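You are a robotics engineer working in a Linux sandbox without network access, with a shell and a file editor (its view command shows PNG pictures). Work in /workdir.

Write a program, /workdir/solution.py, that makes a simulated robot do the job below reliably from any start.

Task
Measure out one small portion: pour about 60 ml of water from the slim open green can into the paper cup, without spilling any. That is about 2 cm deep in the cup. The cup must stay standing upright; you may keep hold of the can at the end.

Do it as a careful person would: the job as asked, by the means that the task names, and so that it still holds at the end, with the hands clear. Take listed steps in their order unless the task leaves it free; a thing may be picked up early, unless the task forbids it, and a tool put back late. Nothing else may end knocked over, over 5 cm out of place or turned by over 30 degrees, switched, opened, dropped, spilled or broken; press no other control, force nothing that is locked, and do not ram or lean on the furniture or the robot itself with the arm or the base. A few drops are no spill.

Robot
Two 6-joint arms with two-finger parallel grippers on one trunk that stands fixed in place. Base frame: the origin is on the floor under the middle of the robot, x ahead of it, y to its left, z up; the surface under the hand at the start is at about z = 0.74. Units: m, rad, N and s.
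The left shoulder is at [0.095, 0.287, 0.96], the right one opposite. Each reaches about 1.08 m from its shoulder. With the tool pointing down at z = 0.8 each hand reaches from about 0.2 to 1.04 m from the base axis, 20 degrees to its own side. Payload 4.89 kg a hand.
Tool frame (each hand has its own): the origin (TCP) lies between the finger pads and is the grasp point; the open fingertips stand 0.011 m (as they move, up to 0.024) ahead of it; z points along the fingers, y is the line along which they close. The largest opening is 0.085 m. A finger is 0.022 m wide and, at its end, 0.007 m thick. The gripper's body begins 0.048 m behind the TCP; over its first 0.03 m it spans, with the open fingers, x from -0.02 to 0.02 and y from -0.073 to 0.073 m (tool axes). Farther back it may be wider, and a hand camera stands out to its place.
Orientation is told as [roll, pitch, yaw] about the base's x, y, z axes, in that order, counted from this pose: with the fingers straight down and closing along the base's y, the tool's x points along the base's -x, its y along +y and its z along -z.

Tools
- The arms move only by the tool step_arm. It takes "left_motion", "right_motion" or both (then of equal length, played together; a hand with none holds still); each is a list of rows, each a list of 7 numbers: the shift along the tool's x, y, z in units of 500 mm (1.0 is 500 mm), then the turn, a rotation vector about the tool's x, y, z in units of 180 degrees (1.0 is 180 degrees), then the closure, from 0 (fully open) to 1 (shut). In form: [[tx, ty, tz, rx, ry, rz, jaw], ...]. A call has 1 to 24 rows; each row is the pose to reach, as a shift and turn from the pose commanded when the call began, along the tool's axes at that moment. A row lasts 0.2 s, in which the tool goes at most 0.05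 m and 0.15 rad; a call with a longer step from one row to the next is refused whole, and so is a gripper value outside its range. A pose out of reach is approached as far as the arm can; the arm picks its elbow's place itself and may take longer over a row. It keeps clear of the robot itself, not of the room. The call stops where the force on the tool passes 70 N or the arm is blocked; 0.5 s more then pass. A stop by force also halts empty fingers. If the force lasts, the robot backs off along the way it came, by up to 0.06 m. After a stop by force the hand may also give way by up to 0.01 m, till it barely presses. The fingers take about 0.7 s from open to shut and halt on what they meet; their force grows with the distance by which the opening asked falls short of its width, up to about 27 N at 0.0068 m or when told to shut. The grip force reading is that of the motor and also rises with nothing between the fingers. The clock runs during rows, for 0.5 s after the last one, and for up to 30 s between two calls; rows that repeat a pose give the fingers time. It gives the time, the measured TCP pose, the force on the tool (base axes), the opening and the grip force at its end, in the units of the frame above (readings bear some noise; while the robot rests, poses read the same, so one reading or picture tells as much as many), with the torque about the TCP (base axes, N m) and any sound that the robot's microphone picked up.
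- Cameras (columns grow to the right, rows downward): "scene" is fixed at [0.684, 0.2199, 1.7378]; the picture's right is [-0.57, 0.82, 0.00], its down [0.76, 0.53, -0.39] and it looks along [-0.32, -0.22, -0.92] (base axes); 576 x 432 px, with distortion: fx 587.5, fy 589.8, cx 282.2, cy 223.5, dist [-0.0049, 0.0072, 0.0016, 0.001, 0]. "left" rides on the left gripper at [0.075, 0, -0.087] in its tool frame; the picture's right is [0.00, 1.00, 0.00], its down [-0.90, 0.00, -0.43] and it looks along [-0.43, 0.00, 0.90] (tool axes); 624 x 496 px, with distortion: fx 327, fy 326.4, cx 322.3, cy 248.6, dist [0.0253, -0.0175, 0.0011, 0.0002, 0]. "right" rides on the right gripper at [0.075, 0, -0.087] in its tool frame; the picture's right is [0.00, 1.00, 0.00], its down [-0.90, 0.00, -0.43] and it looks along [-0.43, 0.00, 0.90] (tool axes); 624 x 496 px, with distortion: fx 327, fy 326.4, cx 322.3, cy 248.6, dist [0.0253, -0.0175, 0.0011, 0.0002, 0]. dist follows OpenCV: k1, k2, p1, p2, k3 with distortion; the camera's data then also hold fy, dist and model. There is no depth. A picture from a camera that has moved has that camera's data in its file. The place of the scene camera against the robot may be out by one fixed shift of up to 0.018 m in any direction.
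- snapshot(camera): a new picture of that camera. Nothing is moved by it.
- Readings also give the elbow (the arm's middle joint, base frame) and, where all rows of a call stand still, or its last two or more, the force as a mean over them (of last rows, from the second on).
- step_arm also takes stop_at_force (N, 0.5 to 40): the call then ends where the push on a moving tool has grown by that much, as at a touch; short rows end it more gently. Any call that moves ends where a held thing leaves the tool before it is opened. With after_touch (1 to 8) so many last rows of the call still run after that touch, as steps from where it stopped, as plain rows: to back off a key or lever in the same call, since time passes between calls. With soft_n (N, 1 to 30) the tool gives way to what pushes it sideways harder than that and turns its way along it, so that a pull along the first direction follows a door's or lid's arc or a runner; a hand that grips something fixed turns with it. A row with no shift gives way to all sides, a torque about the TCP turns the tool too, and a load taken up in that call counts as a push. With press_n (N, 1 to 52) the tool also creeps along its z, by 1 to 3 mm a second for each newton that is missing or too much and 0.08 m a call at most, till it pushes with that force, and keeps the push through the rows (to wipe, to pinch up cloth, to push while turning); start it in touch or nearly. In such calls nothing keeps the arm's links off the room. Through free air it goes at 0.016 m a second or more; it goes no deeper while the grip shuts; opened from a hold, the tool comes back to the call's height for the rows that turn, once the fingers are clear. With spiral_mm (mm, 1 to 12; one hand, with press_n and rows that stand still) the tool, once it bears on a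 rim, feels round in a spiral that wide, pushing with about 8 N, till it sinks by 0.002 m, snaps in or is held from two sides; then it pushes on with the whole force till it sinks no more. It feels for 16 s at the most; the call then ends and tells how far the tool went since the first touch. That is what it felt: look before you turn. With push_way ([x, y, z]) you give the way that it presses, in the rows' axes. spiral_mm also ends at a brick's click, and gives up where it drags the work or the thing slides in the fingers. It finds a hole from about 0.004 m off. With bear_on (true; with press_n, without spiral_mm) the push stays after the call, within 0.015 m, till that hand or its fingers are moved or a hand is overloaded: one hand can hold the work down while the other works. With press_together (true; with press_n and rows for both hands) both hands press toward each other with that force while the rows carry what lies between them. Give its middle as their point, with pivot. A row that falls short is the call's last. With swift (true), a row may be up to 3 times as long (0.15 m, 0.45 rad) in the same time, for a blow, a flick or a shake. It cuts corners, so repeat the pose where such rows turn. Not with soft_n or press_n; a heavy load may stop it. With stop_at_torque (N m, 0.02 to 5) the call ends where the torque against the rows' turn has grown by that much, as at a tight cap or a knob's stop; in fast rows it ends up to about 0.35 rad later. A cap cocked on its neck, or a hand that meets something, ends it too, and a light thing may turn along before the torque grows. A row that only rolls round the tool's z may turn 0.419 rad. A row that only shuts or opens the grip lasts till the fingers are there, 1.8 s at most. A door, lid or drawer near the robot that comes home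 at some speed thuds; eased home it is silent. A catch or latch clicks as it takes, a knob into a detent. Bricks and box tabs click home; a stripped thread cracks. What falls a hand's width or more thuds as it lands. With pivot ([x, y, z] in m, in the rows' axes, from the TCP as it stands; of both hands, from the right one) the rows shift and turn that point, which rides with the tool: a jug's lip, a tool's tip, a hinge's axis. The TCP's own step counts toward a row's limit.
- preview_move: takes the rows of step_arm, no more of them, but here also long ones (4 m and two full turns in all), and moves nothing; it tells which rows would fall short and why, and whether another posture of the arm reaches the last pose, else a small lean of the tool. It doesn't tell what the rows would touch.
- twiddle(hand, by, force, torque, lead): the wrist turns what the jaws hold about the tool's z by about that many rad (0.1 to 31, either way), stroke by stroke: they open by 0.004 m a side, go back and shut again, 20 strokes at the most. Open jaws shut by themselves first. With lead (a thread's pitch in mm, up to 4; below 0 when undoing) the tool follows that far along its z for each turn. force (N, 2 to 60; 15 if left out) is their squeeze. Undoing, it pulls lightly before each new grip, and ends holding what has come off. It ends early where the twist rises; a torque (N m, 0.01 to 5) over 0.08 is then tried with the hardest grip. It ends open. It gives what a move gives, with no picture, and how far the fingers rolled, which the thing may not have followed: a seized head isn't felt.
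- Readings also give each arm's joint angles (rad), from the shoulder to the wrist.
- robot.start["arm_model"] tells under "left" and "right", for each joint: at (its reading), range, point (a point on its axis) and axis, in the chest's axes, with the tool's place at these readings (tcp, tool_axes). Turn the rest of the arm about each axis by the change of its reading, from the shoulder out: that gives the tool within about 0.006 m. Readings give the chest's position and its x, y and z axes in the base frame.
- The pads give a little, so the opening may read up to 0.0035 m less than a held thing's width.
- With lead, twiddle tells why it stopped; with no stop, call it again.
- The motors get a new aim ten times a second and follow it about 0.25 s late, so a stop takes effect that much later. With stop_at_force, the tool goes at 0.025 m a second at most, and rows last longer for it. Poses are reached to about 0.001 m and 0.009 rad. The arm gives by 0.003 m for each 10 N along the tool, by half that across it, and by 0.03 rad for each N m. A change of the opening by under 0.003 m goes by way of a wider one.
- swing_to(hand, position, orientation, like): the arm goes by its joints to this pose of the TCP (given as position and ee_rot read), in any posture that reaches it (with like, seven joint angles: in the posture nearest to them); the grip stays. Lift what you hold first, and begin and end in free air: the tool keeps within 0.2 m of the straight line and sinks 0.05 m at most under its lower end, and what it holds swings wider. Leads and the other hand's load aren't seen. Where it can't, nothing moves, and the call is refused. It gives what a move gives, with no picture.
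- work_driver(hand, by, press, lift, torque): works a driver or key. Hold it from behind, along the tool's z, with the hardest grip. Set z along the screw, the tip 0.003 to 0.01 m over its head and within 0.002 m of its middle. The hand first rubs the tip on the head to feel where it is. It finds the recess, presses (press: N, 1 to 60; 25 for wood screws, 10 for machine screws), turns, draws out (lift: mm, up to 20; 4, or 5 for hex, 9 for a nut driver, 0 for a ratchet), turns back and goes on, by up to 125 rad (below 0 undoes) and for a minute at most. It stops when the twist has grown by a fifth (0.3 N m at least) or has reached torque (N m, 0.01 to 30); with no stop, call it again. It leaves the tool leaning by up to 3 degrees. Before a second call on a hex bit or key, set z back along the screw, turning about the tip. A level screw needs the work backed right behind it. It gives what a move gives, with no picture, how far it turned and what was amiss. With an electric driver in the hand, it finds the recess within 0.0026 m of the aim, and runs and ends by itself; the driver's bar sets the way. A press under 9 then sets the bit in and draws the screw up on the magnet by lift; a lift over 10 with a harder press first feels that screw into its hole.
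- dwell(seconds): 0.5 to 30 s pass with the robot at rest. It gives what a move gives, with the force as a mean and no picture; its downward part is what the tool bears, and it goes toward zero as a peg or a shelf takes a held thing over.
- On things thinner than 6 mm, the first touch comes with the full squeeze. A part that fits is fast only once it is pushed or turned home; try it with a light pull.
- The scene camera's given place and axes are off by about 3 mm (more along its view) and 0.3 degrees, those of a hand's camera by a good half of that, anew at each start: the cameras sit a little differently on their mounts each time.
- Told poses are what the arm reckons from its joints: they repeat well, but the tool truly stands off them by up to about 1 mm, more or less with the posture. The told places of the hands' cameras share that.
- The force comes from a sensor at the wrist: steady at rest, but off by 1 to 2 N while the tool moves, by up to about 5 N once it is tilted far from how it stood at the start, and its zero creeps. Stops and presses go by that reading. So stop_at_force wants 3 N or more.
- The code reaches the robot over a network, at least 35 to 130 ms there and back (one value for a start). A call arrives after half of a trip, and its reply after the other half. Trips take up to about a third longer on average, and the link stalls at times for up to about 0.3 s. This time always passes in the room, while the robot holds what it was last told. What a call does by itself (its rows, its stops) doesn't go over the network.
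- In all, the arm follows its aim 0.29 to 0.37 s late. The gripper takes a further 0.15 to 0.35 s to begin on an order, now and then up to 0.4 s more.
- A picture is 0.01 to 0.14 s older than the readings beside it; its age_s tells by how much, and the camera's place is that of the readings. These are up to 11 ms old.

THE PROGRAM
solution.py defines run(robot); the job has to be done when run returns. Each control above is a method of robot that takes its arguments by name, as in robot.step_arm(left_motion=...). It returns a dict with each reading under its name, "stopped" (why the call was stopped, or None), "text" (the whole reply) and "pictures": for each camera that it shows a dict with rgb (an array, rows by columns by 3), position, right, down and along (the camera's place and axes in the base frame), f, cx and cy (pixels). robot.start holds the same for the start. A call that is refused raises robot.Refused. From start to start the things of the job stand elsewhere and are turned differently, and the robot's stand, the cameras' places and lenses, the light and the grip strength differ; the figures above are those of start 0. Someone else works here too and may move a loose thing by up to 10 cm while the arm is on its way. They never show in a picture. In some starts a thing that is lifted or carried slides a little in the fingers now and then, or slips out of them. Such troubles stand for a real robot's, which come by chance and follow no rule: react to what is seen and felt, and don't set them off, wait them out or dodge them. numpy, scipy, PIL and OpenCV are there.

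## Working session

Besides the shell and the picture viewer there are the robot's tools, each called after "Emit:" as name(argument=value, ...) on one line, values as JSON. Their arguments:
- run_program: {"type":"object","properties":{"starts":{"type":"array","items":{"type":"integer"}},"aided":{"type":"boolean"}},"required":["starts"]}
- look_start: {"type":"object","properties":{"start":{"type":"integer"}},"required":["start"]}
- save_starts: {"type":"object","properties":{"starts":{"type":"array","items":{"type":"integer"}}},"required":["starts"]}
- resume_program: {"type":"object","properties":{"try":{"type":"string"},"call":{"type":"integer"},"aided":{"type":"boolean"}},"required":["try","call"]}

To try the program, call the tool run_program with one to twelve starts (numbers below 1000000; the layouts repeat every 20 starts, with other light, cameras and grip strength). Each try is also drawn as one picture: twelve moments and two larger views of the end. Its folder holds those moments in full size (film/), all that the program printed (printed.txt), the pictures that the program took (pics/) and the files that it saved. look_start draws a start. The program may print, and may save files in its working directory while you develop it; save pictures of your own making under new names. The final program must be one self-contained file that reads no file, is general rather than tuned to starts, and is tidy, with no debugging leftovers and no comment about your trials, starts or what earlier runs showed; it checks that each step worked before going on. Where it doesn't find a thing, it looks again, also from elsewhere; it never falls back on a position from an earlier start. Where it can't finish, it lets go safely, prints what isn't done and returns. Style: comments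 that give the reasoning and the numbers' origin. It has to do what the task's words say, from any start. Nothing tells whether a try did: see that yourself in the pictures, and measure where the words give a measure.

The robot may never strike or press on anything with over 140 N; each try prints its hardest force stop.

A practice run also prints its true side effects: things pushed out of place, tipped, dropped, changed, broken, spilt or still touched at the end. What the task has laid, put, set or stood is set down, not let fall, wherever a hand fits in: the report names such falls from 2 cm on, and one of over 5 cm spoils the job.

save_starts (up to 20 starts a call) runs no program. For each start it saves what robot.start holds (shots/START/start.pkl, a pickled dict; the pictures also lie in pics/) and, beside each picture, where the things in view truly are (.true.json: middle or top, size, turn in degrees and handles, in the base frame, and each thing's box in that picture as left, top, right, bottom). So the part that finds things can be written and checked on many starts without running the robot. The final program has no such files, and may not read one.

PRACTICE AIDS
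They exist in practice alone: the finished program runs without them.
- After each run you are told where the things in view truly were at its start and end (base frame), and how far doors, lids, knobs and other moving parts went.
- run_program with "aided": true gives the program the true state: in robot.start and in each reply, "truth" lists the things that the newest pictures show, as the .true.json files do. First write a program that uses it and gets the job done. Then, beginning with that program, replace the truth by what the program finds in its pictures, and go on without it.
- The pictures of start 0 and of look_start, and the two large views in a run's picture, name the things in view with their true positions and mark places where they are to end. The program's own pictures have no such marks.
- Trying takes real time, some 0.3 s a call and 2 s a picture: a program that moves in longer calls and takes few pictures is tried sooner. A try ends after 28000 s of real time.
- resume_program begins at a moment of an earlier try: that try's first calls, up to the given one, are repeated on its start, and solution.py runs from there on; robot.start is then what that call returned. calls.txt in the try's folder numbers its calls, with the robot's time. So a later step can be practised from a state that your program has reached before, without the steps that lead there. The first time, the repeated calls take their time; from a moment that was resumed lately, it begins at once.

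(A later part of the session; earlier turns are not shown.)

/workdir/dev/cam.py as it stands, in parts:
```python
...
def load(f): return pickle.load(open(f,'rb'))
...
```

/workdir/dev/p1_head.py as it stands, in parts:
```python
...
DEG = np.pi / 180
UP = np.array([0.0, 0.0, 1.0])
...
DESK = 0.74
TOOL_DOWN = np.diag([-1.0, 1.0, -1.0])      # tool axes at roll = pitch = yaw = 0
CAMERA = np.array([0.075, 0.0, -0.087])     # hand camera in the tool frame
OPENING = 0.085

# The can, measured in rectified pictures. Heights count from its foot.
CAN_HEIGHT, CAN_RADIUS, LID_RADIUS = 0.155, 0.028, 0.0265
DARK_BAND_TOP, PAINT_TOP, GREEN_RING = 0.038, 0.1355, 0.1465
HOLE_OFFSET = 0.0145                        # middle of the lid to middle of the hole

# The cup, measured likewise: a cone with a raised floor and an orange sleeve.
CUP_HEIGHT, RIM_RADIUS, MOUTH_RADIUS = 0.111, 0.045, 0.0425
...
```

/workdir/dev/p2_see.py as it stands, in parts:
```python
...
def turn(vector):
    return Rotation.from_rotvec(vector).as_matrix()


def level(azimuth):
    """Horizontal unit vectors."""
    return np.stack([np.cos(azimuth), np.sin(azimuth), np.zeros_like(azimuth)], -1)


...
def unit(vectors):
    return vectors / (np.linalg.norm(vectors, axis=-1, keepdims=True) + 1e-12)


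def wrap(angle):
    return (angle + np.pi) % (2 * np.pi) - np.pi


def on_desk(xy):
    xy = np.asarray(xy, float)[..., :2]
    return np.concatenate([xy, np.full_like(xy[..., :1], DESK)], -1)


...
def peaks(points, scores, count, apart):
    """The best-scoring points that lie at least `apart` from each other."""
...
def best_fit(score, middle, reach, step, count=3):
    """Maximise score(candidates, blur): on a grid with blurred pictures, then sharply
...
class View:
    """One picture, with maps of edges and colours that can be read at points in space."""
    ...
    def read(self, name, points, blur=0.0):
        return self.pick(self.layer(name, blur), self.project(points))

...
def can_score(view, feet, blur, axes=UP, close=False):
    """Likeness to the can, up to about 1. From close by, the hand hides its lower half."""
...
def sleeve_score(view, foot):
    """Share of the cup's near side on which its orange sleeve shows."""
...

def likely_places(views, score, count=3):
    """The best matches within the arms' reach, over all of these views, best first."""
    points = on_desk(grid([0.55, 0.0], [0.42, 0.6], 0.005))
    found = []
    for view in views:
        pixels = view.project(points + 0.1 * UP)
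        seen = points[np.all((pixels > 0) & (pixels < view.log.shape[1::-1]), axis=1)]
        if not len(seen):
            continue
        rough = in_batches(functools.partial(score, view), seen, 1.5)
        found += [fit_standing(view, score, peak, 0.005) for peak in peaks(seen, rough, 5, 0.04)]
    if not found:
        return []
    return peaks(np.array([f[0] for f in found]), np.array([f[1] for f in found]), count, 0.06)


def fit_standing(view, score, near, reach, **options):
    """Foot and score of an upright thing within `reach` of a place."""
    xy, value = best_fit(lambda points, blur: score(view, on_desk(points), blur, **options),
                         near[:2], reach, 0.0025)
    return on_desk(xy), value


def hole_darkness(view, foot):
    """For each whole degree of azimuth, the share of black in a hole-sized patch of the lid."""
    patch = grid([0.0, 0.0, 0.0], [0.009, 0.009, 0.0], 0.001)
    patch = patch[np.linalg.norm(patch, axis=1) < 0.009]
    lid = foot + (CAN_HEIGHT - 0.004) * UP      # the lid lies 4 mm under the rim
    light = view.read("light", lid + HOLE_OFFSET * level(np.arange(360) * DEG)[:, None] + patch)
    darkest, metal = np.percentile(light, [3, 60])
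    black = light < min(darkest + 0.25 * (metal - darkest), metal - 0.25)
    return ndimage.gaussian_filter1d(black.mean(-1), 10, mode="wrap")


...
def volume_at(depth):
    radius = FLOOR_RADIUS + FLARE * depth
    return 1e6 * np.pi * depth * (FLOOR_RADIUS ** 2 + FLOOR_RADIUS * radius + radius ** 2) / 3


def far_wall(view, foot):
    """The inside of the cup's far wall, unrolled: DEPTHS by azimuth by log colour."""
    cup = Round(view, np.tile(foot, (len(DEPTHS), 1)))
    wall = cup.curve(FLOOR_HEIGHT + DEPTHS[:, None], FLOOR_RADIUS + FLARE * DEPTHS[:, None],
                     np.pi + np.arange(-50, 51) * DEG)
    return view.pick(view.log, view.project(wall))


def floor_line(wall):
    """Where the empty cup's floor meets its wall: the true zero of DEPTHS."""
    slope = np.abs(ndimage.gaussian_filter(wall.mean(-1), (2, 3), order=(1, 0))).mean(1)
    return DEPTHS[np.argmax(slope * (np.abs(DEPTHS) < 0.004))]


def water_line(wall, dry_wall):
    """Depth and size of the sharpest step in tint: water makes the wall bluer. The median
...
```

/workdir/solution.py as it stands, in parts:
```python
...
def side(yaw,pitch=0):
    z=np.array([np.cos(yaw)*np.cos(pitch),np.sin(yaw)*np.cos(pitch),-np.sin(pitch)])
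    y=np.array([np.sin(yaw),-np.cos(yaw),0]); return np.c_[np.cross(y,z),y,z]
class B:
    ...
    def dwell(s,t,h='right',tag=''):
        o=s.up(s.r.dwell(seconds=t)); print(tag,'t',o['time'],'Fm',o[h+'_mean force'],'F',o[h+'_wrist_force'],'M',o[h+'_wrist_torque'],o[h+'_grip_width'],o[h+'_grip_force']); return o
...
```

View /workdir/pics/m.png

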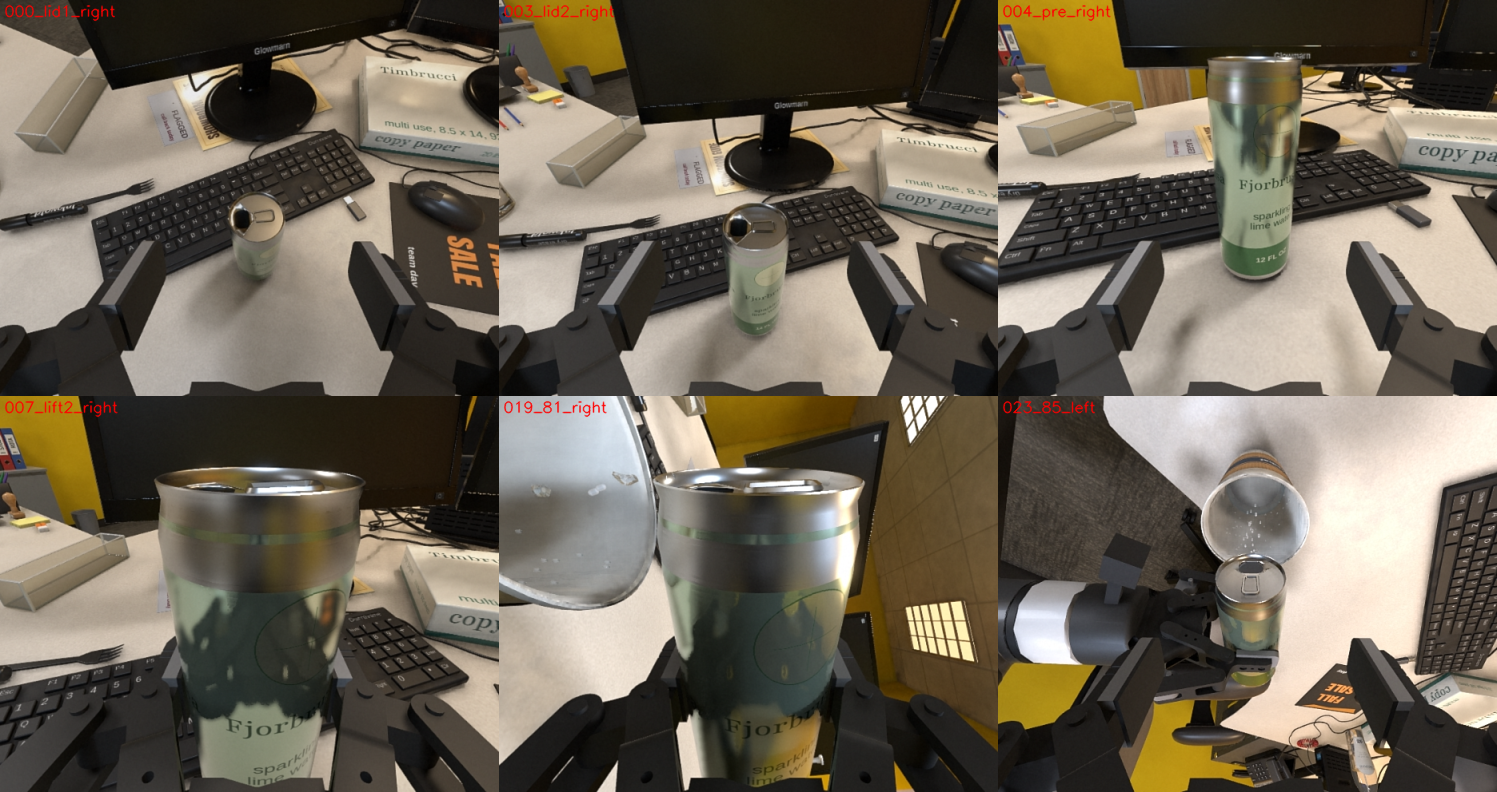

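View /workdir/runs/006_start3/film.png

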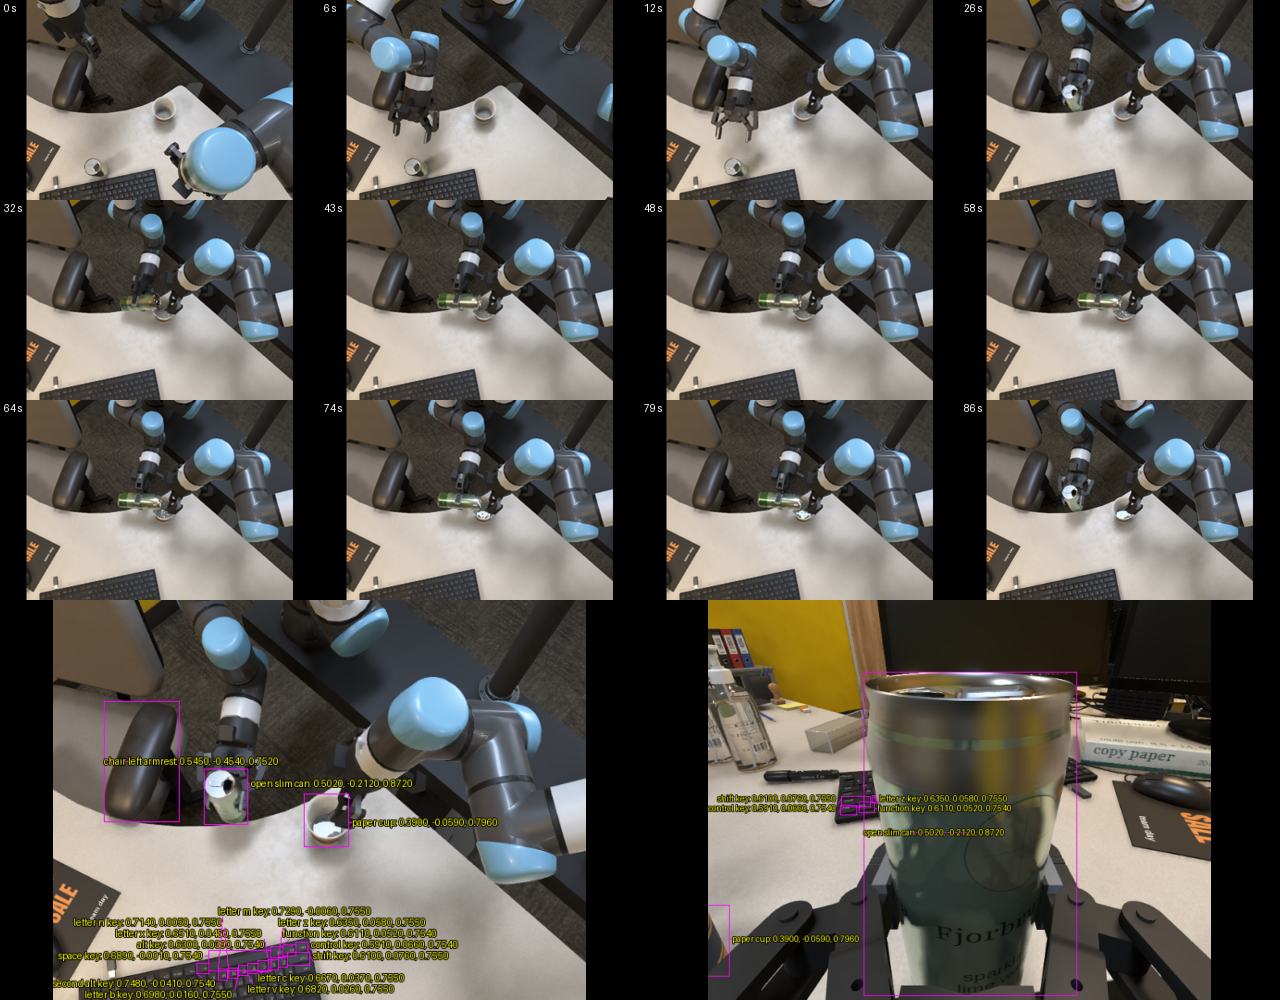

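```bash
cd /workdir/dev; cat > t_misc.py <<'E'
exec(open('p1_head.py').read()+open('p2_see.py').read())
import pickle,json,glob
np.set_printoptions(precision=3,suppress=True,linewidth=170)
for r,edge,L in ((.0275,.0215,.148),(.0275,.02,.148),(.0275,.018,.148)):
    t=np.array([0,30,60,70,74,76,78,79,80,81,82,83,84,85,86,88,89.5])*DEG
    a=np.linspace(-r,r,201); col=np.clip(L-(edge-a)*np.tan(t)[:,None],0,L)
    print(edge,np.round(1e6*(col*2*np.sqrt(r*r-a*a)).sum(1)*(a[1]-a[0])))
# measured tilt against the commanded one
for s in (3,6,9):
    L=pickle.load(open(f'../runs/006_start{s}/log.dat','rb')); out={}
    for tag,st,T in L:
        if tag.isdigit():
            R=Rotation.from_euler('xyz',st['right_ee_rot']).as_matrix()@TOOL_DOWN
            ax=R@[np.cos(5*DEG),0,-np.sin(5*DEG)]; out.setdefault(tag,[]).append(round(np.arccos(ax[2])/DEG,2))
    print(s,{k:(v[0],v[-1]) for k,v in out.items()})
f=level(np.array(37*DEG));u=np.cross(UP,f)
for s in range(20):
    st=pickle.load(open(f'../shots/{s}/start.pkl','rb')); T={}
    for j in glob.glob(f'../shots/{s}/pics/*.true.json'):
        d=json.load(open(j)); d=d['things'] if isinstance(d,dict) else d
        for x in d: T[x['name']]=x
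    c=np.array(T['open slim can']['centre']);p=np.array(T['paper cup']['centre'])
    print(s,c[:2],p[:2],'f %.3f u %.3f'%((p-c)@f,(p-c)@u),st['left_position'],st['right_position'],st['left_grip_width'],st['right_grip_width'])
E
python3 t_misc.py; ls ../runs/006_start9/pics | head -5; cat ../runs/006_start9/pics/$(ls ../runs/006_start9/pics | grep -v true| grep json | head -1)
```

```text
0.0215 [351. 322. 262. 210. 174. 153. 132. 121. 111. 101.  90.  80.  71.  61.  52.  35.  24.]
0.02 [351. 324. 268. 219. 185. 164. 143. 133. 122. 112. 101.  91.  81.  71.  62.  44.  32.]
0.018 [351. 326. 276. 231. 199. 179. 158. 148. 137. 127. 116. 106.  96.  86.  76.  57.  45.]
3 {'70': (np.float64(70.06), np.float64(69.94)), '76': (np.float64(76.26), np.float64(76.26)), '79': (np.float64(79.06), np.float64(78.95)), '80': (np.float64(79.76), np.float64(79.76)), '81': (np.float64(80.99), np.float64(80.99)), '82': (np.float64(82.27), np.float64(82.27)), '83': (np.float64(82.64), np.float64(82.64)), '84': (np.float64(84.09), np.float64(84.09)), '85': (np.float64(85.15), np.float64(85.15))}
6 {'70': (np.float64(69.92), np.float64(69.81)), '76': (np.float64(76.36), np.float64(76.36)), '79': (np.float64(78.84), np.float64(78.84)), '80': (np.float64(79.94), np.float64(79.94)), '81': (np.float64(80.94), np.float64(80.94)), '82': (np.float64(82.25), np.float64(82.25)), '83': (np.float64(82.76), np.float64(82.65)), '84': (np.float64(84.34), np.float64(84.34)), '85': (np.float64(84.77), np.float64(84.77))}
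9 {'70': (np.float64(70.32), np.float64(70.2)), '76': (np.float64(75.98), np.float64(75.98)), '79': (np.float64(78.83), np.float64(78.83)), '80': (np.float64(80.15), np.float64(80.15)), '81': (np.float64(80.62), np.float64(80.62)), '82': (np.float64(82.37), np.float64(82.49)), '83': (np.float64(82.68), np.float64(82.68)), '84': (np.float64(84.19), np.float64(84.19)), '85': (np.float64(84.79), np.float64(84.79))}
0 [ 0.664 -0.029] [0.428 0.154] f -0.078 u 0.288 [0.6093, 0.425, 1.1348] [0.4591, -0.1201, 1.1778] 0.0851 0.0851
1 [ 0.664 -0.08 ] [0.437 0.236] f 0.009 u 0.389 [0.5238, 0.3555, 1.188] [0.529, -0.1844, 1.1204] 0.0851 0.0851
2 [ 0.714 -0.029] [0.493 0.14 ] f -0.075 u 0.268 [0.5041, 0.2451, 1.1206] [0.5333, -0.1724, 1.1595] 0.0851 0.0851
3 [ 0.714 -0.08 ] [ 0.39  -0.059] f -0.246 u 0.212 [0.5388, 0.1548, 1.1529] [0.4973, -0.2585, 1.1832] 0.0851 0.0851
4 [ 0.664 -0.03 ] [0.325 0.07 ] f -0.211 u 0.284 [0.4941, 0.2647, 1.1382] [0.5872, -0.2679, 1.1638] 0.0852 0.0852
5 [ 0.664 -0.13 ] [0.414 0.231] f 0.018 u 0.439 [0.5062, 0.2402, 1.1773] [0.5355, -0.1657, 1.1802] 0.0851 0.0851
6 [ 0.664 -0.029] [0.226 0.085] f -0.281 u 0.355 [0.4912, 0.2701, 1.1411] [0.5425, -0.1415, 1.1432] 0.0852 0.0852
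7 [ 0.664 -0.03 ] [0.432 0.165] f -0.068 u 0.295 [0.4962, 0.2605, 1.142] [0.5414, -0.1473, 1.1026] 0.085 0.085
8 [ 0.664 -0.08 ] [0.262 0.083] f -0.223 u 0.372 [0.5181, 0.2136, 1.1834] [0.5698, -0.1778, 1.1074] 0.0853 0.0853
9 [ 0.714 -0.08 ] [ 0.41  -0.011] f -0.201 u 0.238 [0.5308, 0.1807, 1.0933] [0.5073, -0.2374, 1.1009] 0.0852 0.0852
10 [ 0.664 -0.13 ] [0.293 0.008] f -0.213 u 0.333 [0.5877, 0.1369, 1.0855] [0.5884, -0.3812, 1.169] 0.0852 0.0852
11 [ 0.714 -0.13 ] [0.383 0.118] f -0.115 u 0.397 [0.6131, 0.2754, 1.0925] [0.5323, -0.1737, 1.1852] 0.0851 0.0851
12 [ 0.664 -0.03 ] [0.402 0.25 ] f -0.041 u 0.381 [0.5688, 0.3644, 1.1786] [0.5476, -0.1189, 1.1061] 0.0851 0.0851
13 [ 0.664 -0.08 ] [0.442 0.116] f -0.059 u 0.290 [0.5206, 0.3001, 1.1515] [0.6634, -0.3088, 1.0927] 0.0851 0.0851
14 [ 0.664 -0.03 ] [0.236 0.267] f -0.163 u 0.495 [0.5046, 0.3542, 1.1119] [0.4698, -0.0645, 1.1602] 0.0853 0.0853
15 [ 0.664 -0.129] [0.382 0.179] f -0.040 u 0.416 [0.5842, 0.2452, 1.1404] [0.5274, -0.1894, 1.1295] 0.0851 0.0851
16 [ 0.664 -0.08 ] [0.34  0.028] f -0.194 u 0.281 [0.5337, 0.1714, 1.1898] [0.6074, -0.3245, 1.0861] 0.0853 0.0853
17 [ 0.664 -0.03 ] [ 0.412 -0.007] f -0.187 u 0.170 [0.5017, 0.2511, 1.1094] [0.5731, -0.3087, 1.1288] 0.0853 0.0853
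18 [ 0.664 -0.079] [0.397 0.212] f -0.038 u 0.393 [0.465, 0.3129, 1.145] [0.5494, -0.1133, 1.1104] 0.0852 0.0852
19 [ 0.714 -0.029] [0.392 0.318] f -0.048 u 0.471 [0.5835, 0.3707, 1.1265] [0.4623, -0.1073, 1.1645] 0.0853 0.0853
000_left.json
000_left.png
000_right.json
000_right.png
000_scene.json
{"position": [0.4562, 0.1812, 1.1813], "right": [0.0004, 1.0, -0.0012], "down": [0.9023, 0.0002, 0.431], "along": [0.431, -0.0013, -0.9023], "f": 327.0, "cx": 322.3, "cy": 248.6, "fy": 326.4, "dist": [0.0253, -0.0175, 0.0011, 0.0002, 0], "model": "radial", "age_s": 0.024}
```

```bash
cd /workdir/dev; cat > p3_act.py <<'E'


def tilt_for(room):
    """The tilt at which the can just holds `room` ml, with the water up to the hole's edge."""
    radius, length = CAN_RADIUS - 0.0005, CAN_HEIGHT - 0.007     # less wall, lid and base
    tilts = np.arange(0, 90, 0.25) * DEG
    across, width = np.linspace(-radius, radius, 201, retstep=True)
    wet = np.clip(length - (HOLE_EDGE - across) * np.tan(tilts)[:, None], 0, length)
    held = 1e6 * wet @ (2 * np.sqrt(radius ** 2 - across ** 2) * width)
    return float(np.interp(-room, -held, tilts))


# ---------------------------------------------------------------- poses

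def sideways(heading, pitch=GRIP_PITCH):
    """Tool axes with the fingers along `heading`, dipped by `pitch`, and the camera on top."""
    z = np.cos(pitch) * level(heading) - np.sin(pitch) * UP
    y = level(heading - np.pi / 2)
    return np.column_stack([np.cross(y, z), y, z])


def lid_pose(can, heading):
    """The right camera 0.22 m over the lid and a little short of it, to see the wall too."""
    axes = sideways(heading, 35 * DEG)
    return can + (CAN_HEIGHT + 0.225) * UP - 0.11 * level(heading) - axes @ CAMERA, axes


def watch_pose(cup, azimuth, spin):
    """The left camera looking into the cup from `azimuth`, spun about its line of sight.

    A slant stretches the depth scale on the far wall; at 24 degrees the near rim still
    leaves the foot of that wall in sight. Aiming 5.5 degrees off the tool's z keeps the
    fingers out of the way.
    """
    slant, off_axis = 24 * DEG, 5.5 * DEG
    sight = -np.sin(slant) * level(azimuth) - np.cos(slant) * UP
    axes = (turn(spin * sight) @ turn((azimuth + np.pi) * UP)
            @ turn([0, off_axis - slant, 0]) @ TOOL_DOWN)
    fingertips = (np.array([[0, -0.05, 0.011], [0, 0.05, 0.011]]) - CAMERA) @ axes.T
    rise = WATCH_HEIGHT - fingertips[:, 2].min() - CUP_HEIGHT / 2
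    return cup + CUP_HEIGHT / 2 * UP - sight * rise / np.cos(slant) - axes @ CAMERA, axes


def pour_heading(cup):
    """The usual heading, turned left as far as it takes to keep the wrist, 0.2 m behind
    the can, off the robot's stand, which ends at x = 0.16."""
    headings = np.arange(HEADING, 90 * DEG, DEG)
    wrists = cup - 0.085 * level(headings + np.pi / 2) - 0.2 * level(headings)
    return headings[np.argmax(np.minimum(wrists[:, 0], 0.22))]


def pour_pose(cup, lid, tilt):
    """The hand rolled to its left by `tilt`, with the can's lip as low over the cup as
    the can and the lower finger allow. `lid` is the lid's middle in the tool frame."""
    heading = pour_heading(cup)
    axes = turn(-tilt * level(heading)) @ sideways(heading)
    lip = lid - [0, LID_RADIUS, 0]
    # Water leaves the lip both forward and back along the wall, so the lip belongs near
    # the cup's middle. A steeper can stays farther back, for the sake of the finger.
    short = np.interp(tilt, [60 * DEG, 75 * DEG], [0.02, 0.004])
    position = cup + CUP_HEIGHT * UP - short * level(heading + np.pi / 2) - axes @ lip
    corners = np.vstack([lip, LOWER_FINGER])
    underside = np.linspace(corners[:-1], corners[1:], 80).reshape(-1, 3) @ axes.T + position - cup
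    # 12 mm of air over the rim; from 4 mm outside of it, the limit falls away steeply.
    outside = np.maximum(np.linalg.norm(underside[:, :2], axis=1) - RIM_RADIUS - 0.004, 0)
    return position + np.max(CUP_HEIGHT + 0.012 - 6 * outside - underside[:, 2]) * UP, axes


# ---------------------------------------------------------------- the robot

class Unfinished(Exception):
    """The job cannot go on; the text says why."""


class Slipped(Exception):
    """The can has slid too far in the fingers to pour with, or has left them."""


class CupMoved(Exception):
    """The cup no longer stands where the pour was aimed."""


class Hand:
    """One arm. `position` and `axes` are its commanded pose, from which rows count."""

    def __init__(self, robot, name):
        self.robot, self.name, self.opening = robot, name, OPENING
        self.position, self.axes = self.measure(robot.start)

    def measure(self, reply):
        self.width = reply[f"{self.name}_grip_width"]
        axes = Rotation.from_euler("xyz", reply[f"{self.name}_ee_rot"]).as_matrix() @ TOOL_DOWN
        return np.array(reply[f"{self.name}_position"], float), axes

    def way_to(self, position, axes):
        return position - self.position, Rotation.from_matrix(axes @ self.axes.T).as_rotvec()

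    def motion(self, ways):
        rows = [[*(shift @ self.axes / 0.5), *(spin @ self.axes / np.pi), 1 - self.opening / OPENING]
                for shift, spin in ways]
        return {f"{self.name}_motion": np.array(rows).tolist()}

    def reaches(self, *poses):
        reply = self.robot.preview_move(**self.motion(self.way_to(*pose) for pose in poses))
        return "short" not in reply["text"]

    def arrive(self, reply, position, axes, may_touch=False):
        """Check a call's end. Poses are reached to 1 mm and 0.5 degrees: three times that
        calls for a new origin, ten times that is a fault."""
        self.position, self.axes = position, axes
        measured = self.measure(reply)
        shift, spin = self.way_to(*measured)
        miss = max(np.linalg.norm(shift) / 0.001, np.linalg.norm(spin) / (0.5 * DEG))
        if reply["stopped"] or miss > 3:
            self.position, self.axes = measured
        if reply["stopped"] and not may_touch:
            raise Unfinished(f"the {self.name} arm was stopped ({reply['stopped']})")
        if not reply["stopped"] and miss > 10:
            raise Unfinished(f"the {self.name} arm did not get where it was sent")

    def move(self, position, axes=None, pace=1.0, **options):
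        """Go straight to a pose; pace 1 is 80 % of the longest row. True if a touch ended it."""
        axes = self.axes if axes is None else axes
        while True:
            shift, spin = self.way_to(position, axes)
            count = int(max(np.linalg.norm(shift) / 0.04, np.linalg.norm(spin) / 0.12) / pace) + 1
            parts = np.arange(1, min(count, 24) + 1) / count
            reply = self.robot.step_arm(**self.motion((t * shift, t * spin) for t in parts), **options)
            self.arrive(reply, self.position + parts[-1] * shift, turn(parts[-1] * spin) @ self.axes,
                        "stop_at_force" in options)
            if reply["stopped"] or count <= 24:
                return bool(reply["stopped"])

    def swing(self, position, axes, joints):
        angles = Rotation.from_matrix(axes @ TOOL_DOWN).as_euler("xyz")
        reply = self.robot.swing_to(hand=self.name, position=position.tolist(),
                                    orientation=angles.tolist(), like=joints)
        self.arrive(reply, position, axes)

    def grip(self, opening):
        self.opening = opening
        self.move(self.position)

    def holds_can(self):
        """The can halts the fingers; the pads let them read up to 3.5 mm under its width."""
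        return self.opening < OPENING and abs(self.width - 2 * CAN_RADIUS) < 0.005

    def load(self):
        """Grams on the level hand, plus an offset. The force alone is too coarse for that,
        but the torque about the sensor, 0.14 m behind the TCP, is good to some 10 g."""
        grams = []
        for _ in range(4):
            reply = self.robot.dwell(seconds=0.5)
            torque = (np.array(reply[f"{self.name}_wrist_torque"])
                      + np.cross(0.14 * self.axes[:, 2], reply[f"{self.name}_wrist_force"]))
            grams.append(-torque @ self.axes[:, 1] / 0.14 / 9.81e-3)
        return float(np.mean(grams))


# ---------------------------------------------------------------- the job

class Job:
    def __init__(self, robot):
        self.robot = robot
        self.left, self.right = Hand(robot, "left"), Hand(robot, "right")
        self.can = self.cup = None      # their feet, where they were last seen standing
        self.hole = None                # azimuth of the standing can's hole
        self.lid = None                 # middle of the held can's lid, in the tool frame
        self.water = None               # ml in can and cup together
        self.poured, self.seen = 0.0, False     # ml in the cup; whether the camera saw them
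        self.dry_wall = None
        self.way_in = []                # poses passed on the way over the cup

    def look(self, camera):
        return View(self.robot.snapshot(camera=camera)["pictures"][camera])

    def do(self):
        views = [View(picture) for picture in self.robot.start["pictures"].values()]
        self.left.move(LOOKOUTS[0], TOOL_DOWN)
        self.right.swing(READY, sideways(HEADING, 35 * DEG), WRIST_FLIPPED)
        self.find_can(views)
        self.find_cup(views)
        for _ in range(ATTEMPTS):
            try:
                if not self.right.holds_can():
                    self.take_can()
                self.pour()
                if self.poured >= PORTION - SHORTFALL:
                    return
            except Slipped:
                print("The can slid in the fingers: taking it anew.")
                self.put_back()
                self.find_can()
            except CupMoved:
                print("The cup was moved: looking for it again.")
                # The cup may now be anywhere near: 9 cm higher, the can's foot clears it.
                self.left.move(self.left.position + 0.09 * UP)
                self.withdraw(rise=0.09)
                self.find_cup()
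        raise Unfinished(f"{ATTEMPTS} attempts were not enough")

    # ------------------------------------------------------------ finding

    def search(self, name, score, least, confirm, views):
        """Go and confirm likely places: those in `views`, then those seen from the lookouts."""
        for lookout in (None, *LOOKOUTS):
            if lookout is not None:
                self.left.move(lookout, TOOL_DOWN)
            if lookout is not None or views is None:
                views = [self.look(camera) for camera in ("scene", "left", "right")]
            if any(confirm(place) for place in likely_places(views, score, least)):
                return
        raise Unfinished(f"the {name} was not found standing on the desk")

    def find_can(self, views=None):
        left_was = self.left.position
        self.search("open can", can_score, CAN_LIKENESS, self.inspect_can, views)
        if self.cup is not None and not np.allclose(left_was, self.left.position):
            self.find_cup()             # the search took the left hand from its watch

    def find_cup(self, views=None):
        self.search("cup", cup_score, CUP_LIKENESS, self.watch_cup, views)

    def inspect_can(self, place):
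        """Look down on the lid for the can's place and its hole, if need be from other sides."""
        for heading in HEADING + np.array([0, -15, 15]) * DEG:
            pose = lid_pose(place, heading)
            if not self.right.reaches(pose):
                continue
            self.right.move(*pose)
            view = self.look("right")
            foot, score = fit_standing(view, can_score, place, NUDGE)
            if score < CAN_LIKENESS:
                continue
            darkness = hole_darkness(view, foot)
            # The hole blackens about two thirds of its patch, the tab's shadows far less.
            if np.linalg.norm(foot - place) < 0.03 and darkness.max() > 0.4:
                self.can, self.hole = foot, darkness.argmax() * DEG
                return True
            place = foot
        return False

    def watch_cup(self, place):
        """Centre the left camera on the cup, if possible facing the side that the can comes
        from: the wall under the can is then in sight, and the hands are farthest apart."""
        choices = sorted(itertools.product(range(-90, 91, 30), range(-135, 136, 45)),
                         key=lambda choice: abs(choice[0]) + 0.4 * abs(choice[1]))
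        for _ in range(3):
            poses = (watch_pose(place, pour_heading(place) + (90 + aside) * DEG, spin * DEG)
                     for aside, spin in choices)
            pose = next(((p, a) for p, a in poses if self.left.reaches((p + 0.05 * UP, a), (p, a))), None)
            if pose is None:
                return False
            self.left.move(pose[0] + 0.05 * UP, pose[1])
            self.left.move(*pose)
            view = self.look("left")
            foot, score = fit_standing(view, cup_score, place, NUDGE, close=True)
            if score < CUP_LIKENESS:
                return False
            if np.linalg.norm(foot - place) < 0.012:
                self.cup = foot
                return sleeve_score(view, foot) > 0.5
            place = foot
        return False

    # ------------------------------------------------------------ the can

    def free_headings(self):
        """Headings on which the hand (0.073 m to each side) and the wrist pass the cup by
        2 cm. Within 18 degrees of the usual one, the arm stays at the desk's open front."""
        headings = HEADING + np.arange(-18, 19) * DEG
        arm = self.can - np.linspace(0.05, 0.4, 36)[:, None, None] * level(headings)
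        free = np.linalg.norm(arm - self.cup, axis=-1).min(0) > 0.073 + RIM_RADIUS + 0.02
        if not free.any():
            raise Unfinished("the cup stands in the way to the can")
        return headings[free]

    def reach_for_can(self, heading):
        """Come down behind the can and put the fingers round it, with a look after each
        stage. False if it is no longer there; the open fingers leave it 14 mm a side."""
        for back, rise, pace in ((0.09, 0.135, 1), (0.09, 0.06, 1), (0.09, 0, 1),
                                 (0.045, 0, 0.5), (-0.003, 0, 0.5)):
            position = self.can + (GRIP_HEIGHT + rise) * UP - back * level(heading)
            self.right.move(position, sideways(heading, GRIP_PITCH + rise), pace)
            foot, score = fit_standing(self.look("right"), can_score, self.can, 0.015,
                                       close=back < 0.09)
            if score < CAN_LIKENESS or np.linalg.norm(foot - self.can) > 0.01:
                return False
            self.can = foot
        return True

    def take_can(self):
        """End with the can lifted and its hole to the hand's left."""
        for _ in range(ATTEMPTS):
            headings = self.free_headings()
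            errors = wrap(self.hole - np.pi / 2 - headings)
            best = np.abs(errors).argmin()
            if self.reach_for_can(headings[best]):
                empty = self.right.load()
                self.right.grip(GRIP_OPENING)
            if not self.right.holds_can():
                self.let_go()
            else:
                self.lid = (self.can + CAN_HEIGHT * UP - self.right.position) @ self.right.axes
                self.carry(self.right.position + LIFT * UP, pace=GENTLE)
                # Up to 15 degrees off, the hole's edge is within 1 mm of its lowest.
                if abs(errors[best]) < 15 * DEG:
                    self.water = self.poured + self.right.load() - empty - EMPTY_CAN
                    return
                # No free heading suits the hole: stand the can down turned, and take it anew.
                self.put_back(headings[0 if errors[best] > 0 else -1])
            self.find_can()
        raise Unfinished("the can could not be taken with its hole to the side")

    def check_grip(self):
        """Measure where the can sits in the fingers."""
        if not self.right.holds_can():
            raise Slipped
        lid, score = fit_held(self.look("right"), self.right.position, self.right.axes)
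        if score < CAN_LIKENESS:
            self.lid = np.zeros(3)      # out of sight: take it to hang by its very top
            raise Slipped
        if np.linalg.norm(lid - self.lid) > 0.003:      # less is the fit's own scatter
            self.lid = lid
        # With under 60 mm of can beyond the fingers, they would crowd the cup's rim. The
        # pads are 37 mm long, so 12 mm along them leaves little to hold by.
        if lid[0] < 0.06 or abs(lid[2] + lid[0] * np.tan(GRIP_PITCH)) > 0.012:
            raise Slipped

    def carry(self, position, axes=None, pace=STEADY):
        """Move with the can. If the move was stopped, a lost can is the cause to act on."""
        try:
            self.right.move(position, axes, pace)
        finally:
            self.check_grip()

    def withdraw(self, rise=0.0):
        """Retrace the way in: tilt back over the cup, leave it, and turn the can upright."""
        while self.way_in:
            position, axes = self.way_in.pop()
            self.right.move(position + rise * UP, axes, STEADY)

    def put_back(self, heading=HEADING):
        """Stand the can down by touch at its own place, the one spot known to be free,
        but 1 cm toward the hand, in case it sits askew and has a neighbour behind it."""
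        self.withdraw()
        if self.right.holds_can():
            axes = sideways(heading)
            standing = self.can - 0.01 * level(heading) + CAN_HEIGHT * UP - axes @ self.lid
            height = max(self.right.position[2], standing[2] + LIFT / 2) - DESK
            self.right.move(on_desk(self.right.position) + height * UP, pace=STEADY)
            self.right.move(on_desk(standing) + height * UP, axes, STEADY)
            # 5 N stands well out of the sensor's 2 N of error.
            touched = self.right.move(on_desk(standing) + (GRIP_HEIGHT - 0.008) * UP,
                                      pace=GENTLE, stop_at_force=5)
            if touched and self.right.position[2] > standing[2] + 0.01:
                raise Unfinished("something lies in the can's place")
        self.let_go()

    def let_go(self):
        """Open, and rise until the fingers are clear of the can's top."""
        self.right.grip(OPENING)
        away = on_desk(self.right.position - 0.02 * self.right.axes[:, 2])
        self.right.move(away + max(CAN_HEIGHT + 0.06, self.right.position[2] - DESK) * UP)

    # ------------------------------------------------------------ pouring

    def check_cup(self):
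        """See that the cup stands where it stood, and give its far wall."""
        view = self.look("left")
        foot, score = fit_standing(view, cup_score, self.cup, 0.005, close=True)
        if score < CUP_LIKENESS or np.linalg.norm(foot - self.cup) > 0.005:
            raise CupMoved
        return far_wall(view, self.cup)

    def gauge(self, expected):
        """Read how much is in the cup. `expected` follows from the can's weight and tilt;
        it stands in for a water line that is faint, or off by over three times its error."""
        depth, step = water_line(self.check_cup(), self.dry_wall)
        volume = volume_at(depth - floor_line(self.dry_wall))
        # A dry wall shows steps of up to 2 %. Under 10 ml the line merges with the floor's.
        self.seen = step > 0.03 and volume > 10 and abs(volume - expected) < 35
        self.poured = volume if self.seen else max(expected, 0.0)

    def pour(self):
        # The can is rolled most of the way while 9 cm short of the cup, as the lower finger
        # swings out on the way. With 140 ml of room to spare, no slosh reaches the hole.
        heading, dry_tilt = pour_heading(self.cup), tilt_for(self.water - self.poured + 140)
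        back = -level(heading + np.pi / 2)
        beside = self.cup + 0.19 * back + (GRIP_HEIGHT + LIFT) * UP, sideways(heading)
        over = pour_pose(self.cup, self.lid, dry_tilt)
        way = [beside, (over[0] + 0.09 * back, over[1]), over]
        if not self.right.reaches(*way, pour_pose(self.cup, self.lid, 90 * DEG)):
            raise Unfinished("the cup is out of the right arm's reach")
        self.check_cup()
        self.carry(np.append(beside[0][:2], self.right.position[2]), beside[1])
        for pose in way:
            self.check_cup()
            self.way_in.append(pose)
            self.carry(*pose)
        wall = self.check_cup()
        if self.poured == 0:
            self.dry_wall = wall

        room = self.water - self.poured + 45            # over four times the weighing's error
        self.carry(*pour_pose(self.cup, self.lid, tilt_for(room)), pace=GENTLE)
        while self.poured < PORTION - LEAST_STEP / 2:
            if tilt_for(room) > 89 * DEG:
                raise Unfinished("the can has run dry")
            # Water cannot be taken back, so each step gives half of what is missing. 12 ml,
            # about a degree of tilt, still leaves as a trickle.
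            room -= np.clip((PORTION - self.poured) / 2, LEAST_STEP, 12)
            self.carry(*pour_pose(self.cup, self.lid, tilt_for(room)), pace=TRICKLE)
            self.robot.dwell(seconds=SETTLING)
            self.gauge(self.water - room)
            if self.seen:
                self.water = self.poured + room
        self.withdraw()
        self.gauge(self.poured)

    def give_up(self):
        """Leave the can standing and the hands clear, as far as that can be done."""
        try:
            if self.right.opening < OPENING or self.right.position[2] < DESK + CAN_HEIGHT:
                self.put_back()
        except (Unfinished, self.robot.Refused) as trouble:
            print(f"The can could not be put back: {trouble}.")


def run(robot):
    job = Job(robot)
    try:
        job.do()
    except (Unfinished, robot.Refused) as trouble:
        print(f"Not done: about {job.poured:.0f} of {PORTION} ml are poured, and {trouble}.")
        job.give_up()
        return
    measure = "the water line" if job.seen else "weight and tilt alone; no water line was seen"
    print(f"Poured about {job.poured:.0f} ml, going by {measure}.")
E
python3 - <<'E'
s=open('p1_head.py').read()
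s=s.replace("HOLE_OFFSET = 0.0145                        # middle of the lid to middle of the hole\n",
"HOLE_OFFSET, HOLE_EDGE = 0.0145, 0.0215     # from the lid's middle to the hole's middle and end\nEMPTY_CAN = 14                              # grams, as usual for aluminium\n")
s+='''
# The portion. A step of under 3 ml (0.3 degrees) is finer than the arm can set.
PORTION, LEAST_STEP, SHORTFALL = 60, 3, 6
SETTLING = 2.0                              # seconds for a trickle to end and the water to calm
ATTEMPTS = 8
NUDGE = 0.12                                # a thing may be moved by 0.1 m; the rest is for error

# Least scores. Things score from 0.4 (can) and 0.65 (cup) up, bare desk and clutter less.
CAN_LIKENESS, CUP_LIKENESS = 0.33, 0.55

# The can is held at half its height, where the wrist clears the desk. The fingers are asked
# for 7 mm less than its width: the pads take up half of that, the rest gives half of the
# full squeeze, which would crush an open can.
GRIP_HEIGHT, GRIP_PITCH, GRIP_OPENING = 0.08, 5 * DEG, 2 * CAN_RADIUS - 0.007
LIFT = 0.055                                # over flat things such as a keyboard
STEADY, GENTLE, TRICKLE = 0.4, 0.125, 0.04  # paces with water, as shares of the empty hand's

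# The right arm works to the front left, in line with its forearm, with its wrist flipped so
# that the camera rides on top. The left hand keeps above the bottles on the desk.
HEADING = 37 * DEG
READY = np.array([0.55, -0.17, 1.05])
WRIST_FLIPPED = [0.25, 0.3, 0.0, 1.7, 1.1, -1.2, 0.0]
WATCH_HEIGHT = 0.24
LOOKOUTS = np.array([[0.45, 0.4, 1.15], [0.3, 0.15, 1.15], [0.55, 0.15, 1.15]])
'''
open('p1_head.py','w').write(s)
s=open('p2_see.py').read()
s=s.replace('''def likely_places(views, score, count=3):
    """The best matches within the arms' reach, over all of these views, best first."""''','''def likely_places(views, score, least):
    """The three best matches within the arms' reach, over all of these views, best first."""''')
s=s.replace('''    if not found:
        return []
    return peaks(np.array([f[0] for f in found]), np.array([f[1] for f in found]), count, 0.06)''','''    found = [fit for fit in found if fit[1] >= least]
    if not found:
        return []
    feet, scores = map(np.array, zip(*found))
    return peaks(feet, scores, 3, 0.06)''')
s=s.replace('''def hole_darkness(''','''def fit_held(view, position, axes):
    """The held can's lid in the tool frame, and its score. Between flat pads the can may
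    shift and lean: a candidate is its lid's x, y, z and the z of its axis at the pads."""
    def score(fits, blur):
        lids = fits[:, :3]
        upward = unit((lids - fits[:, 3:] * UP) * [1, 0, 1])
        feet = position + (lids - CAN_HEIGHT * upward) @ axes.T
        # A lean toward the camera hardly shows, so a slight cost settles ties.
        return can_score(view, feet, blur, upward @ axes.T, close=True) - 300 * fits[:, 3] ** 2

    fit, value = best_fit(score, [0.06, 0, -0.005, 0], [0.025, 0.002, 0.02, 0],
                          [0.001, 0.002, 0.002, 0.006], count=6)
    return fit[:3], value


def hole_darkness(''')
open('p2_see.py','w').write(s)
E
cat > p9_log.py <<'E'


# ---- practice logging only
import sys as _sys
np.set_printoptions(precision=4, suppress=True, linewidth=170)
_T = {}
_S = {}
_LOG = open('log.txt', 'w')
def _log(*a):
    print('%6.1f' % _S.get('time', 0), *a, file=_LOG); _LOG.flush()
class _Proxy:
    def __init__(s, r):
        s.r = r; s.start = r.start; s.Refused = r.Refused; s.up(r.start)
    def up(s, o):
        _S.update({k: v for k, v in o.items() if k not in ('pictures', 'text')})
        t = o.get('truth')
        if t:
            for x in (t.get('things', []) if isinstance(t, dict) else t): _T[x['name']] = x
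        if o.get('stopped'): _log('STOP', o['stopped'], o.get('right_position'))
        return o
    def __getattr__(s, n):
        def call(**k):
            _S['calls'] = _S.get('calls', 0) + 1
            o = s.up(getattr(s.r, n)(**k))
            if n == 'preview_move' and 'short' in o['text']: _log('preview', o['text'][:150])
            return o
        return call
def _wrap(name, show):
    f = globals()[name]
    def g(*a, **k):
        r = f(*a, **k); m = show(r, _sys._getframe(1).f_code.co_name, *a, **k)
        if m: _log('#%d' % _S.get('calls', 0), m)
        return r
    globals()[name] = g
def _tilt():
    R = Rotation.from_euler('xyz', _S['right_ee_rot']).as_matrix() @ TOOL_DOWN
    return np.arccos(min(1, (R @ [np.cos(GRIP_PITCH), 0, -np.sin(GRIP_PITCH)])[2])) / DEG
_wrap('fit_standing', lambda r, who, v, sc, near, reach, **k: None if who in ('likely_places', '<listcomp>') else f'{who} {sc.__name__} {r[0][:2]} d {np.round((r[0]-near)[:2]*1e3,1)} score {r[1]:.2f}')
_wrap('fit_held', lambda r, who, *a: f'held {np.round(r[0]*1e3,1)} score {r[1]:.2f} w {_S["right_grip_width"]} F {_S["right_grip_force"]} tilt {_tilt():.2f}')
_wrap('hole_darkness', lambda r, who, *a: f'hole {r.argmax()} {r.max():.2f}')
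_wrap('likely_places', lambda r, who, v, sc, *a: f'likely {sc.__name__} {[x[:2] for x in r]}')
_wrap('sleeve_score', lambda r, *a: f'sleeve {r:.2f}')
_wrap('water_line', lambda r, who, w, d: f'LINE depth {r[0]*1e3:.1f} floor {floor_line(d)*1e3:.1f} step {r[1]:.3f} ml {volume_at(r[0]-floor_line(d)):.1f} tilt {_tilt():.2f}')
_gauge = Job.gauge
def _g(self, expected):
    _gauge(self, expected); _S['job'] = self; _log(f'   gauge expected {expected:.1f} poured {self.poured:.1f} seen {self.seen} water {self.water:.1f}')
Job.gauge = _g
_run = run
def run(robot):
    _run(_Proxy(robot))
E
cat > build.sh <<'E'
#!/bin/bash
cd /workdir/dev; cat p1_head.py p2_see.py p3_act.py "$@" > ../solution.py; python3 -m py_compile ../solution.py; rm -rf ../__pycache__; wc -l ../solution.py
E
chmod +x build.sh; ./build.sh p9_log.py
python3 - <<'E'
exec(open('p1_head.py').read()+open('p2_see.py').read()+open('p3_act.py').read())
cup=on_desk([.4,.1])
for d in (.075,.068,.06):
    lid=np.array([d,0,-.009]); o=[]
    for t in (0,30,50,60,65,70,75,78,80,83,85,89):
        p,a=pour_pose(cup,lid,t*DEG); lip=p+a@(lid-[0,LID_RADIUS,0])-cup
        o.append('%d: %.0f/%.0f'%(t,(lip[2]-CUP_HEIGHT)*1e3,(p[2])*1e3))
    print(d,o)
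print([round(pour_heading(on_desk([x,0]))/DEG) for x in (.2,.226,.26,.3,.33,.4)])
print([round(tilt_for(v)/DEG,1) for v in (400,260,165,120,60,20,0)])
E
```

```text
835 ../solution.pyTraceback (most recent call last):
  File "<stdin>", line 6, in <module>
  File "<string>", line 408, in pour_pose
NameError: name 'LOWER_FINGER' is not defined
```

```bash
cd /workdir/dev; python3 - <<'E'
s=open('p1_head.py').read()
s=s.replace("OPENING = 0.085\n","""OPENING = 0.085
# Outer edge of a finger round the can, in the tool frame: tip, pad's end, knuckle, body.
LOWER_FINGER = np.array([[0.011, -0.035, 0.02], [0.011, -0.035, -0.019], [0.014, -0.058, -0.035],
                         [0.02, -0.073, -0.048], [0.02, -0.073, -0.078]])
""",1)
open('p1_head.py','w').write(s)
s=open('p3_act.py').read()
s=s.replace("corners = np.vstack([lip, LOWER_FINGER])","corners = np.vstack([lip, lip - [CAN_HEIGHT, 0, 0], LOWER_FINGER])")
s=s.replace("""        for back, rise, pace in ((0.09, 0.135, 1), (0.09, 0.06, 1), (0.09, 0, 1),
                                 (0.045, 0, 0.5), (-0.003, 0, 0.5)):
            position = self.can + (GRIP_HEIGHT + rise) * UP - back * level(heading)
            self.right.move(position, sideways(heading, GRIP_PITCH + rise), pace)
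""","""        for back, rise in ((0.09, 0.135), (0.09, 0.06), (0.09, 0), (0.045, 0), (-0.003, 0)):
            position = self.can + (GRIP_HEIGHT + rise) * UP - back * level(heading)
            # From higher up the hand dips more, to keep the can's foot in the picture.
            self.right.move(position, sideways(heading, 15 * DEG if rise else GRIP_PITCH), pace=0.6)
""")
open('p3_act.py','w').write(s)
E
./build.sh p9_log.py
python3 - <<'E'
exec(open('p1_head.py').read()+open('p2_see.py').read()+open('p3_act.py').read())
cup=on_desk([.4,.1])
for d in (.075,.068,.06):
    lid=np.array([d,0,-.009]); o=[]
    for t in (0,30,50,60,65,70,75,78,80,83,85,89):
        p,a=pour_pose(cup,lid,t*DEG); lip=p+a@(lid-[0,LID_RADIUS,0])-cup
        o.append('%d: %.0f/%.0f'%(t,(lip[2]-CUP_HEIGHT)*1e3,(p[2])*1e3))
    print(d,o)
print([round(pour_heading(on_desk([x,0]))/DEG) for x in (.2,.226,.26,.3,.33,.4)])
print([round(tilt_for(v)/DEG,1) for v in (400,260,165,120,60,20,0)])
E
```

```text
838 ../solution.py
0.075 ['0: 166/942', '30: 80/879', '50: 59/882', '60: 29/865', '65: 28/871', '70: 26/876', '75: 24/881', '78: 21/883', '80: 20/884', '83: 17/886', '85: 16/887', '89: 13/889']
0.068 ['0: 166/949', '30: 74/879', '50: 75/903', '60: 35/875', '65: 33/879', '70: 31/884', '75: 30/889', '78: 21/884', '80: 20/885', '83: 17/886', '85: 16/887', '89: 13/889']
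0.06 ['0: 166/957', '30: 69/881', '50: 71/903', '60: 60/903', '65: 60/909', '70: 61/916', '75: 62/923', '78: 51/915', '80: 43/909', '83: 31/901', '85: 23/895', '89: 13/889']
[73, 66, 57, 46, 37, 37]
[0.0, 60.7, 74.8, 79.1, 85.1, 89.8, 89.8]
```

```bash
cd /workdir/dev; python3 - <<'E'
s=open('p3_act.py').read()
s=s.replace("""    # Water leaves the lip both forward and back along the wall, so the lip belongs near
    # the cup's middle. A steeper can stays farther back, for the sake of the finger.
    short = np.interp(tilt, [60 * DEG, 75 * DEG], [0.02, 0.004])
""","""    # Drops fall both ahead of the lip and up to 15 mm behind it, so the lip belongs near the
    # cup's middle. It stays back where a steep or a short-held can brings the finger close.
    short = np.interp(tilt, [60 * DEG, 75 * DEG], [0.02, 0.005]) + max(0.0, 0.07 - lid[0])
""")
open('p3_act.py','w').write(s)
E
./build.sh p9_log.py
python3 - <<'E'
exec(open('p1_head.py').read()+open('p2_see.py').read()+open('p3_act.py').read())
cup=on_desk([.4,.1])
for d in (.075,.068,.06):
    lid=np.array([d,0,-.009]); o=[]
    for t in (0,30,50,60,65,70,75,78,80,83,85,89):
        p,a=pour_pose(cup,lid,t*DEG); lip=p+a@(lid-[0,LID_RADIUS,0])-cup
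        o.append('%d: %.0f/%.0f'%(t,(lip[2]-CUP_HEIGHT)*1e3,(p[2])*1e3))
    print(d,o)
E
```

```text
838 ../solution.py
0.075 ['0: 166/942', '30: 80/879', '50: 59/882', '60: 29/865', '65: 28/871', '70: 26/876', '75: 24/881', '78: 21/882', '80: 19/883', '83: 17/885', '85: 16/887', '89: 13/889']
0.068 ['0: 166/949', '30: 74/879', '50: 69/896', '60: 27/867', '65: 27/873', '70: 25/878', '75: 23/882', '78: 21/883', '80: 19/884', '83: 17/886', '85: 16/887', '89: 13/889']
0.06 ['0: 166/957', '30: 67/879', '50: 61/893', '60: 23/866', '65: 23/872', '70: 22/877', '75: 21/882', '78: 19/883', '80: 18/884', '83: 16/886', '85: 15/887', '89: 13/889']
```

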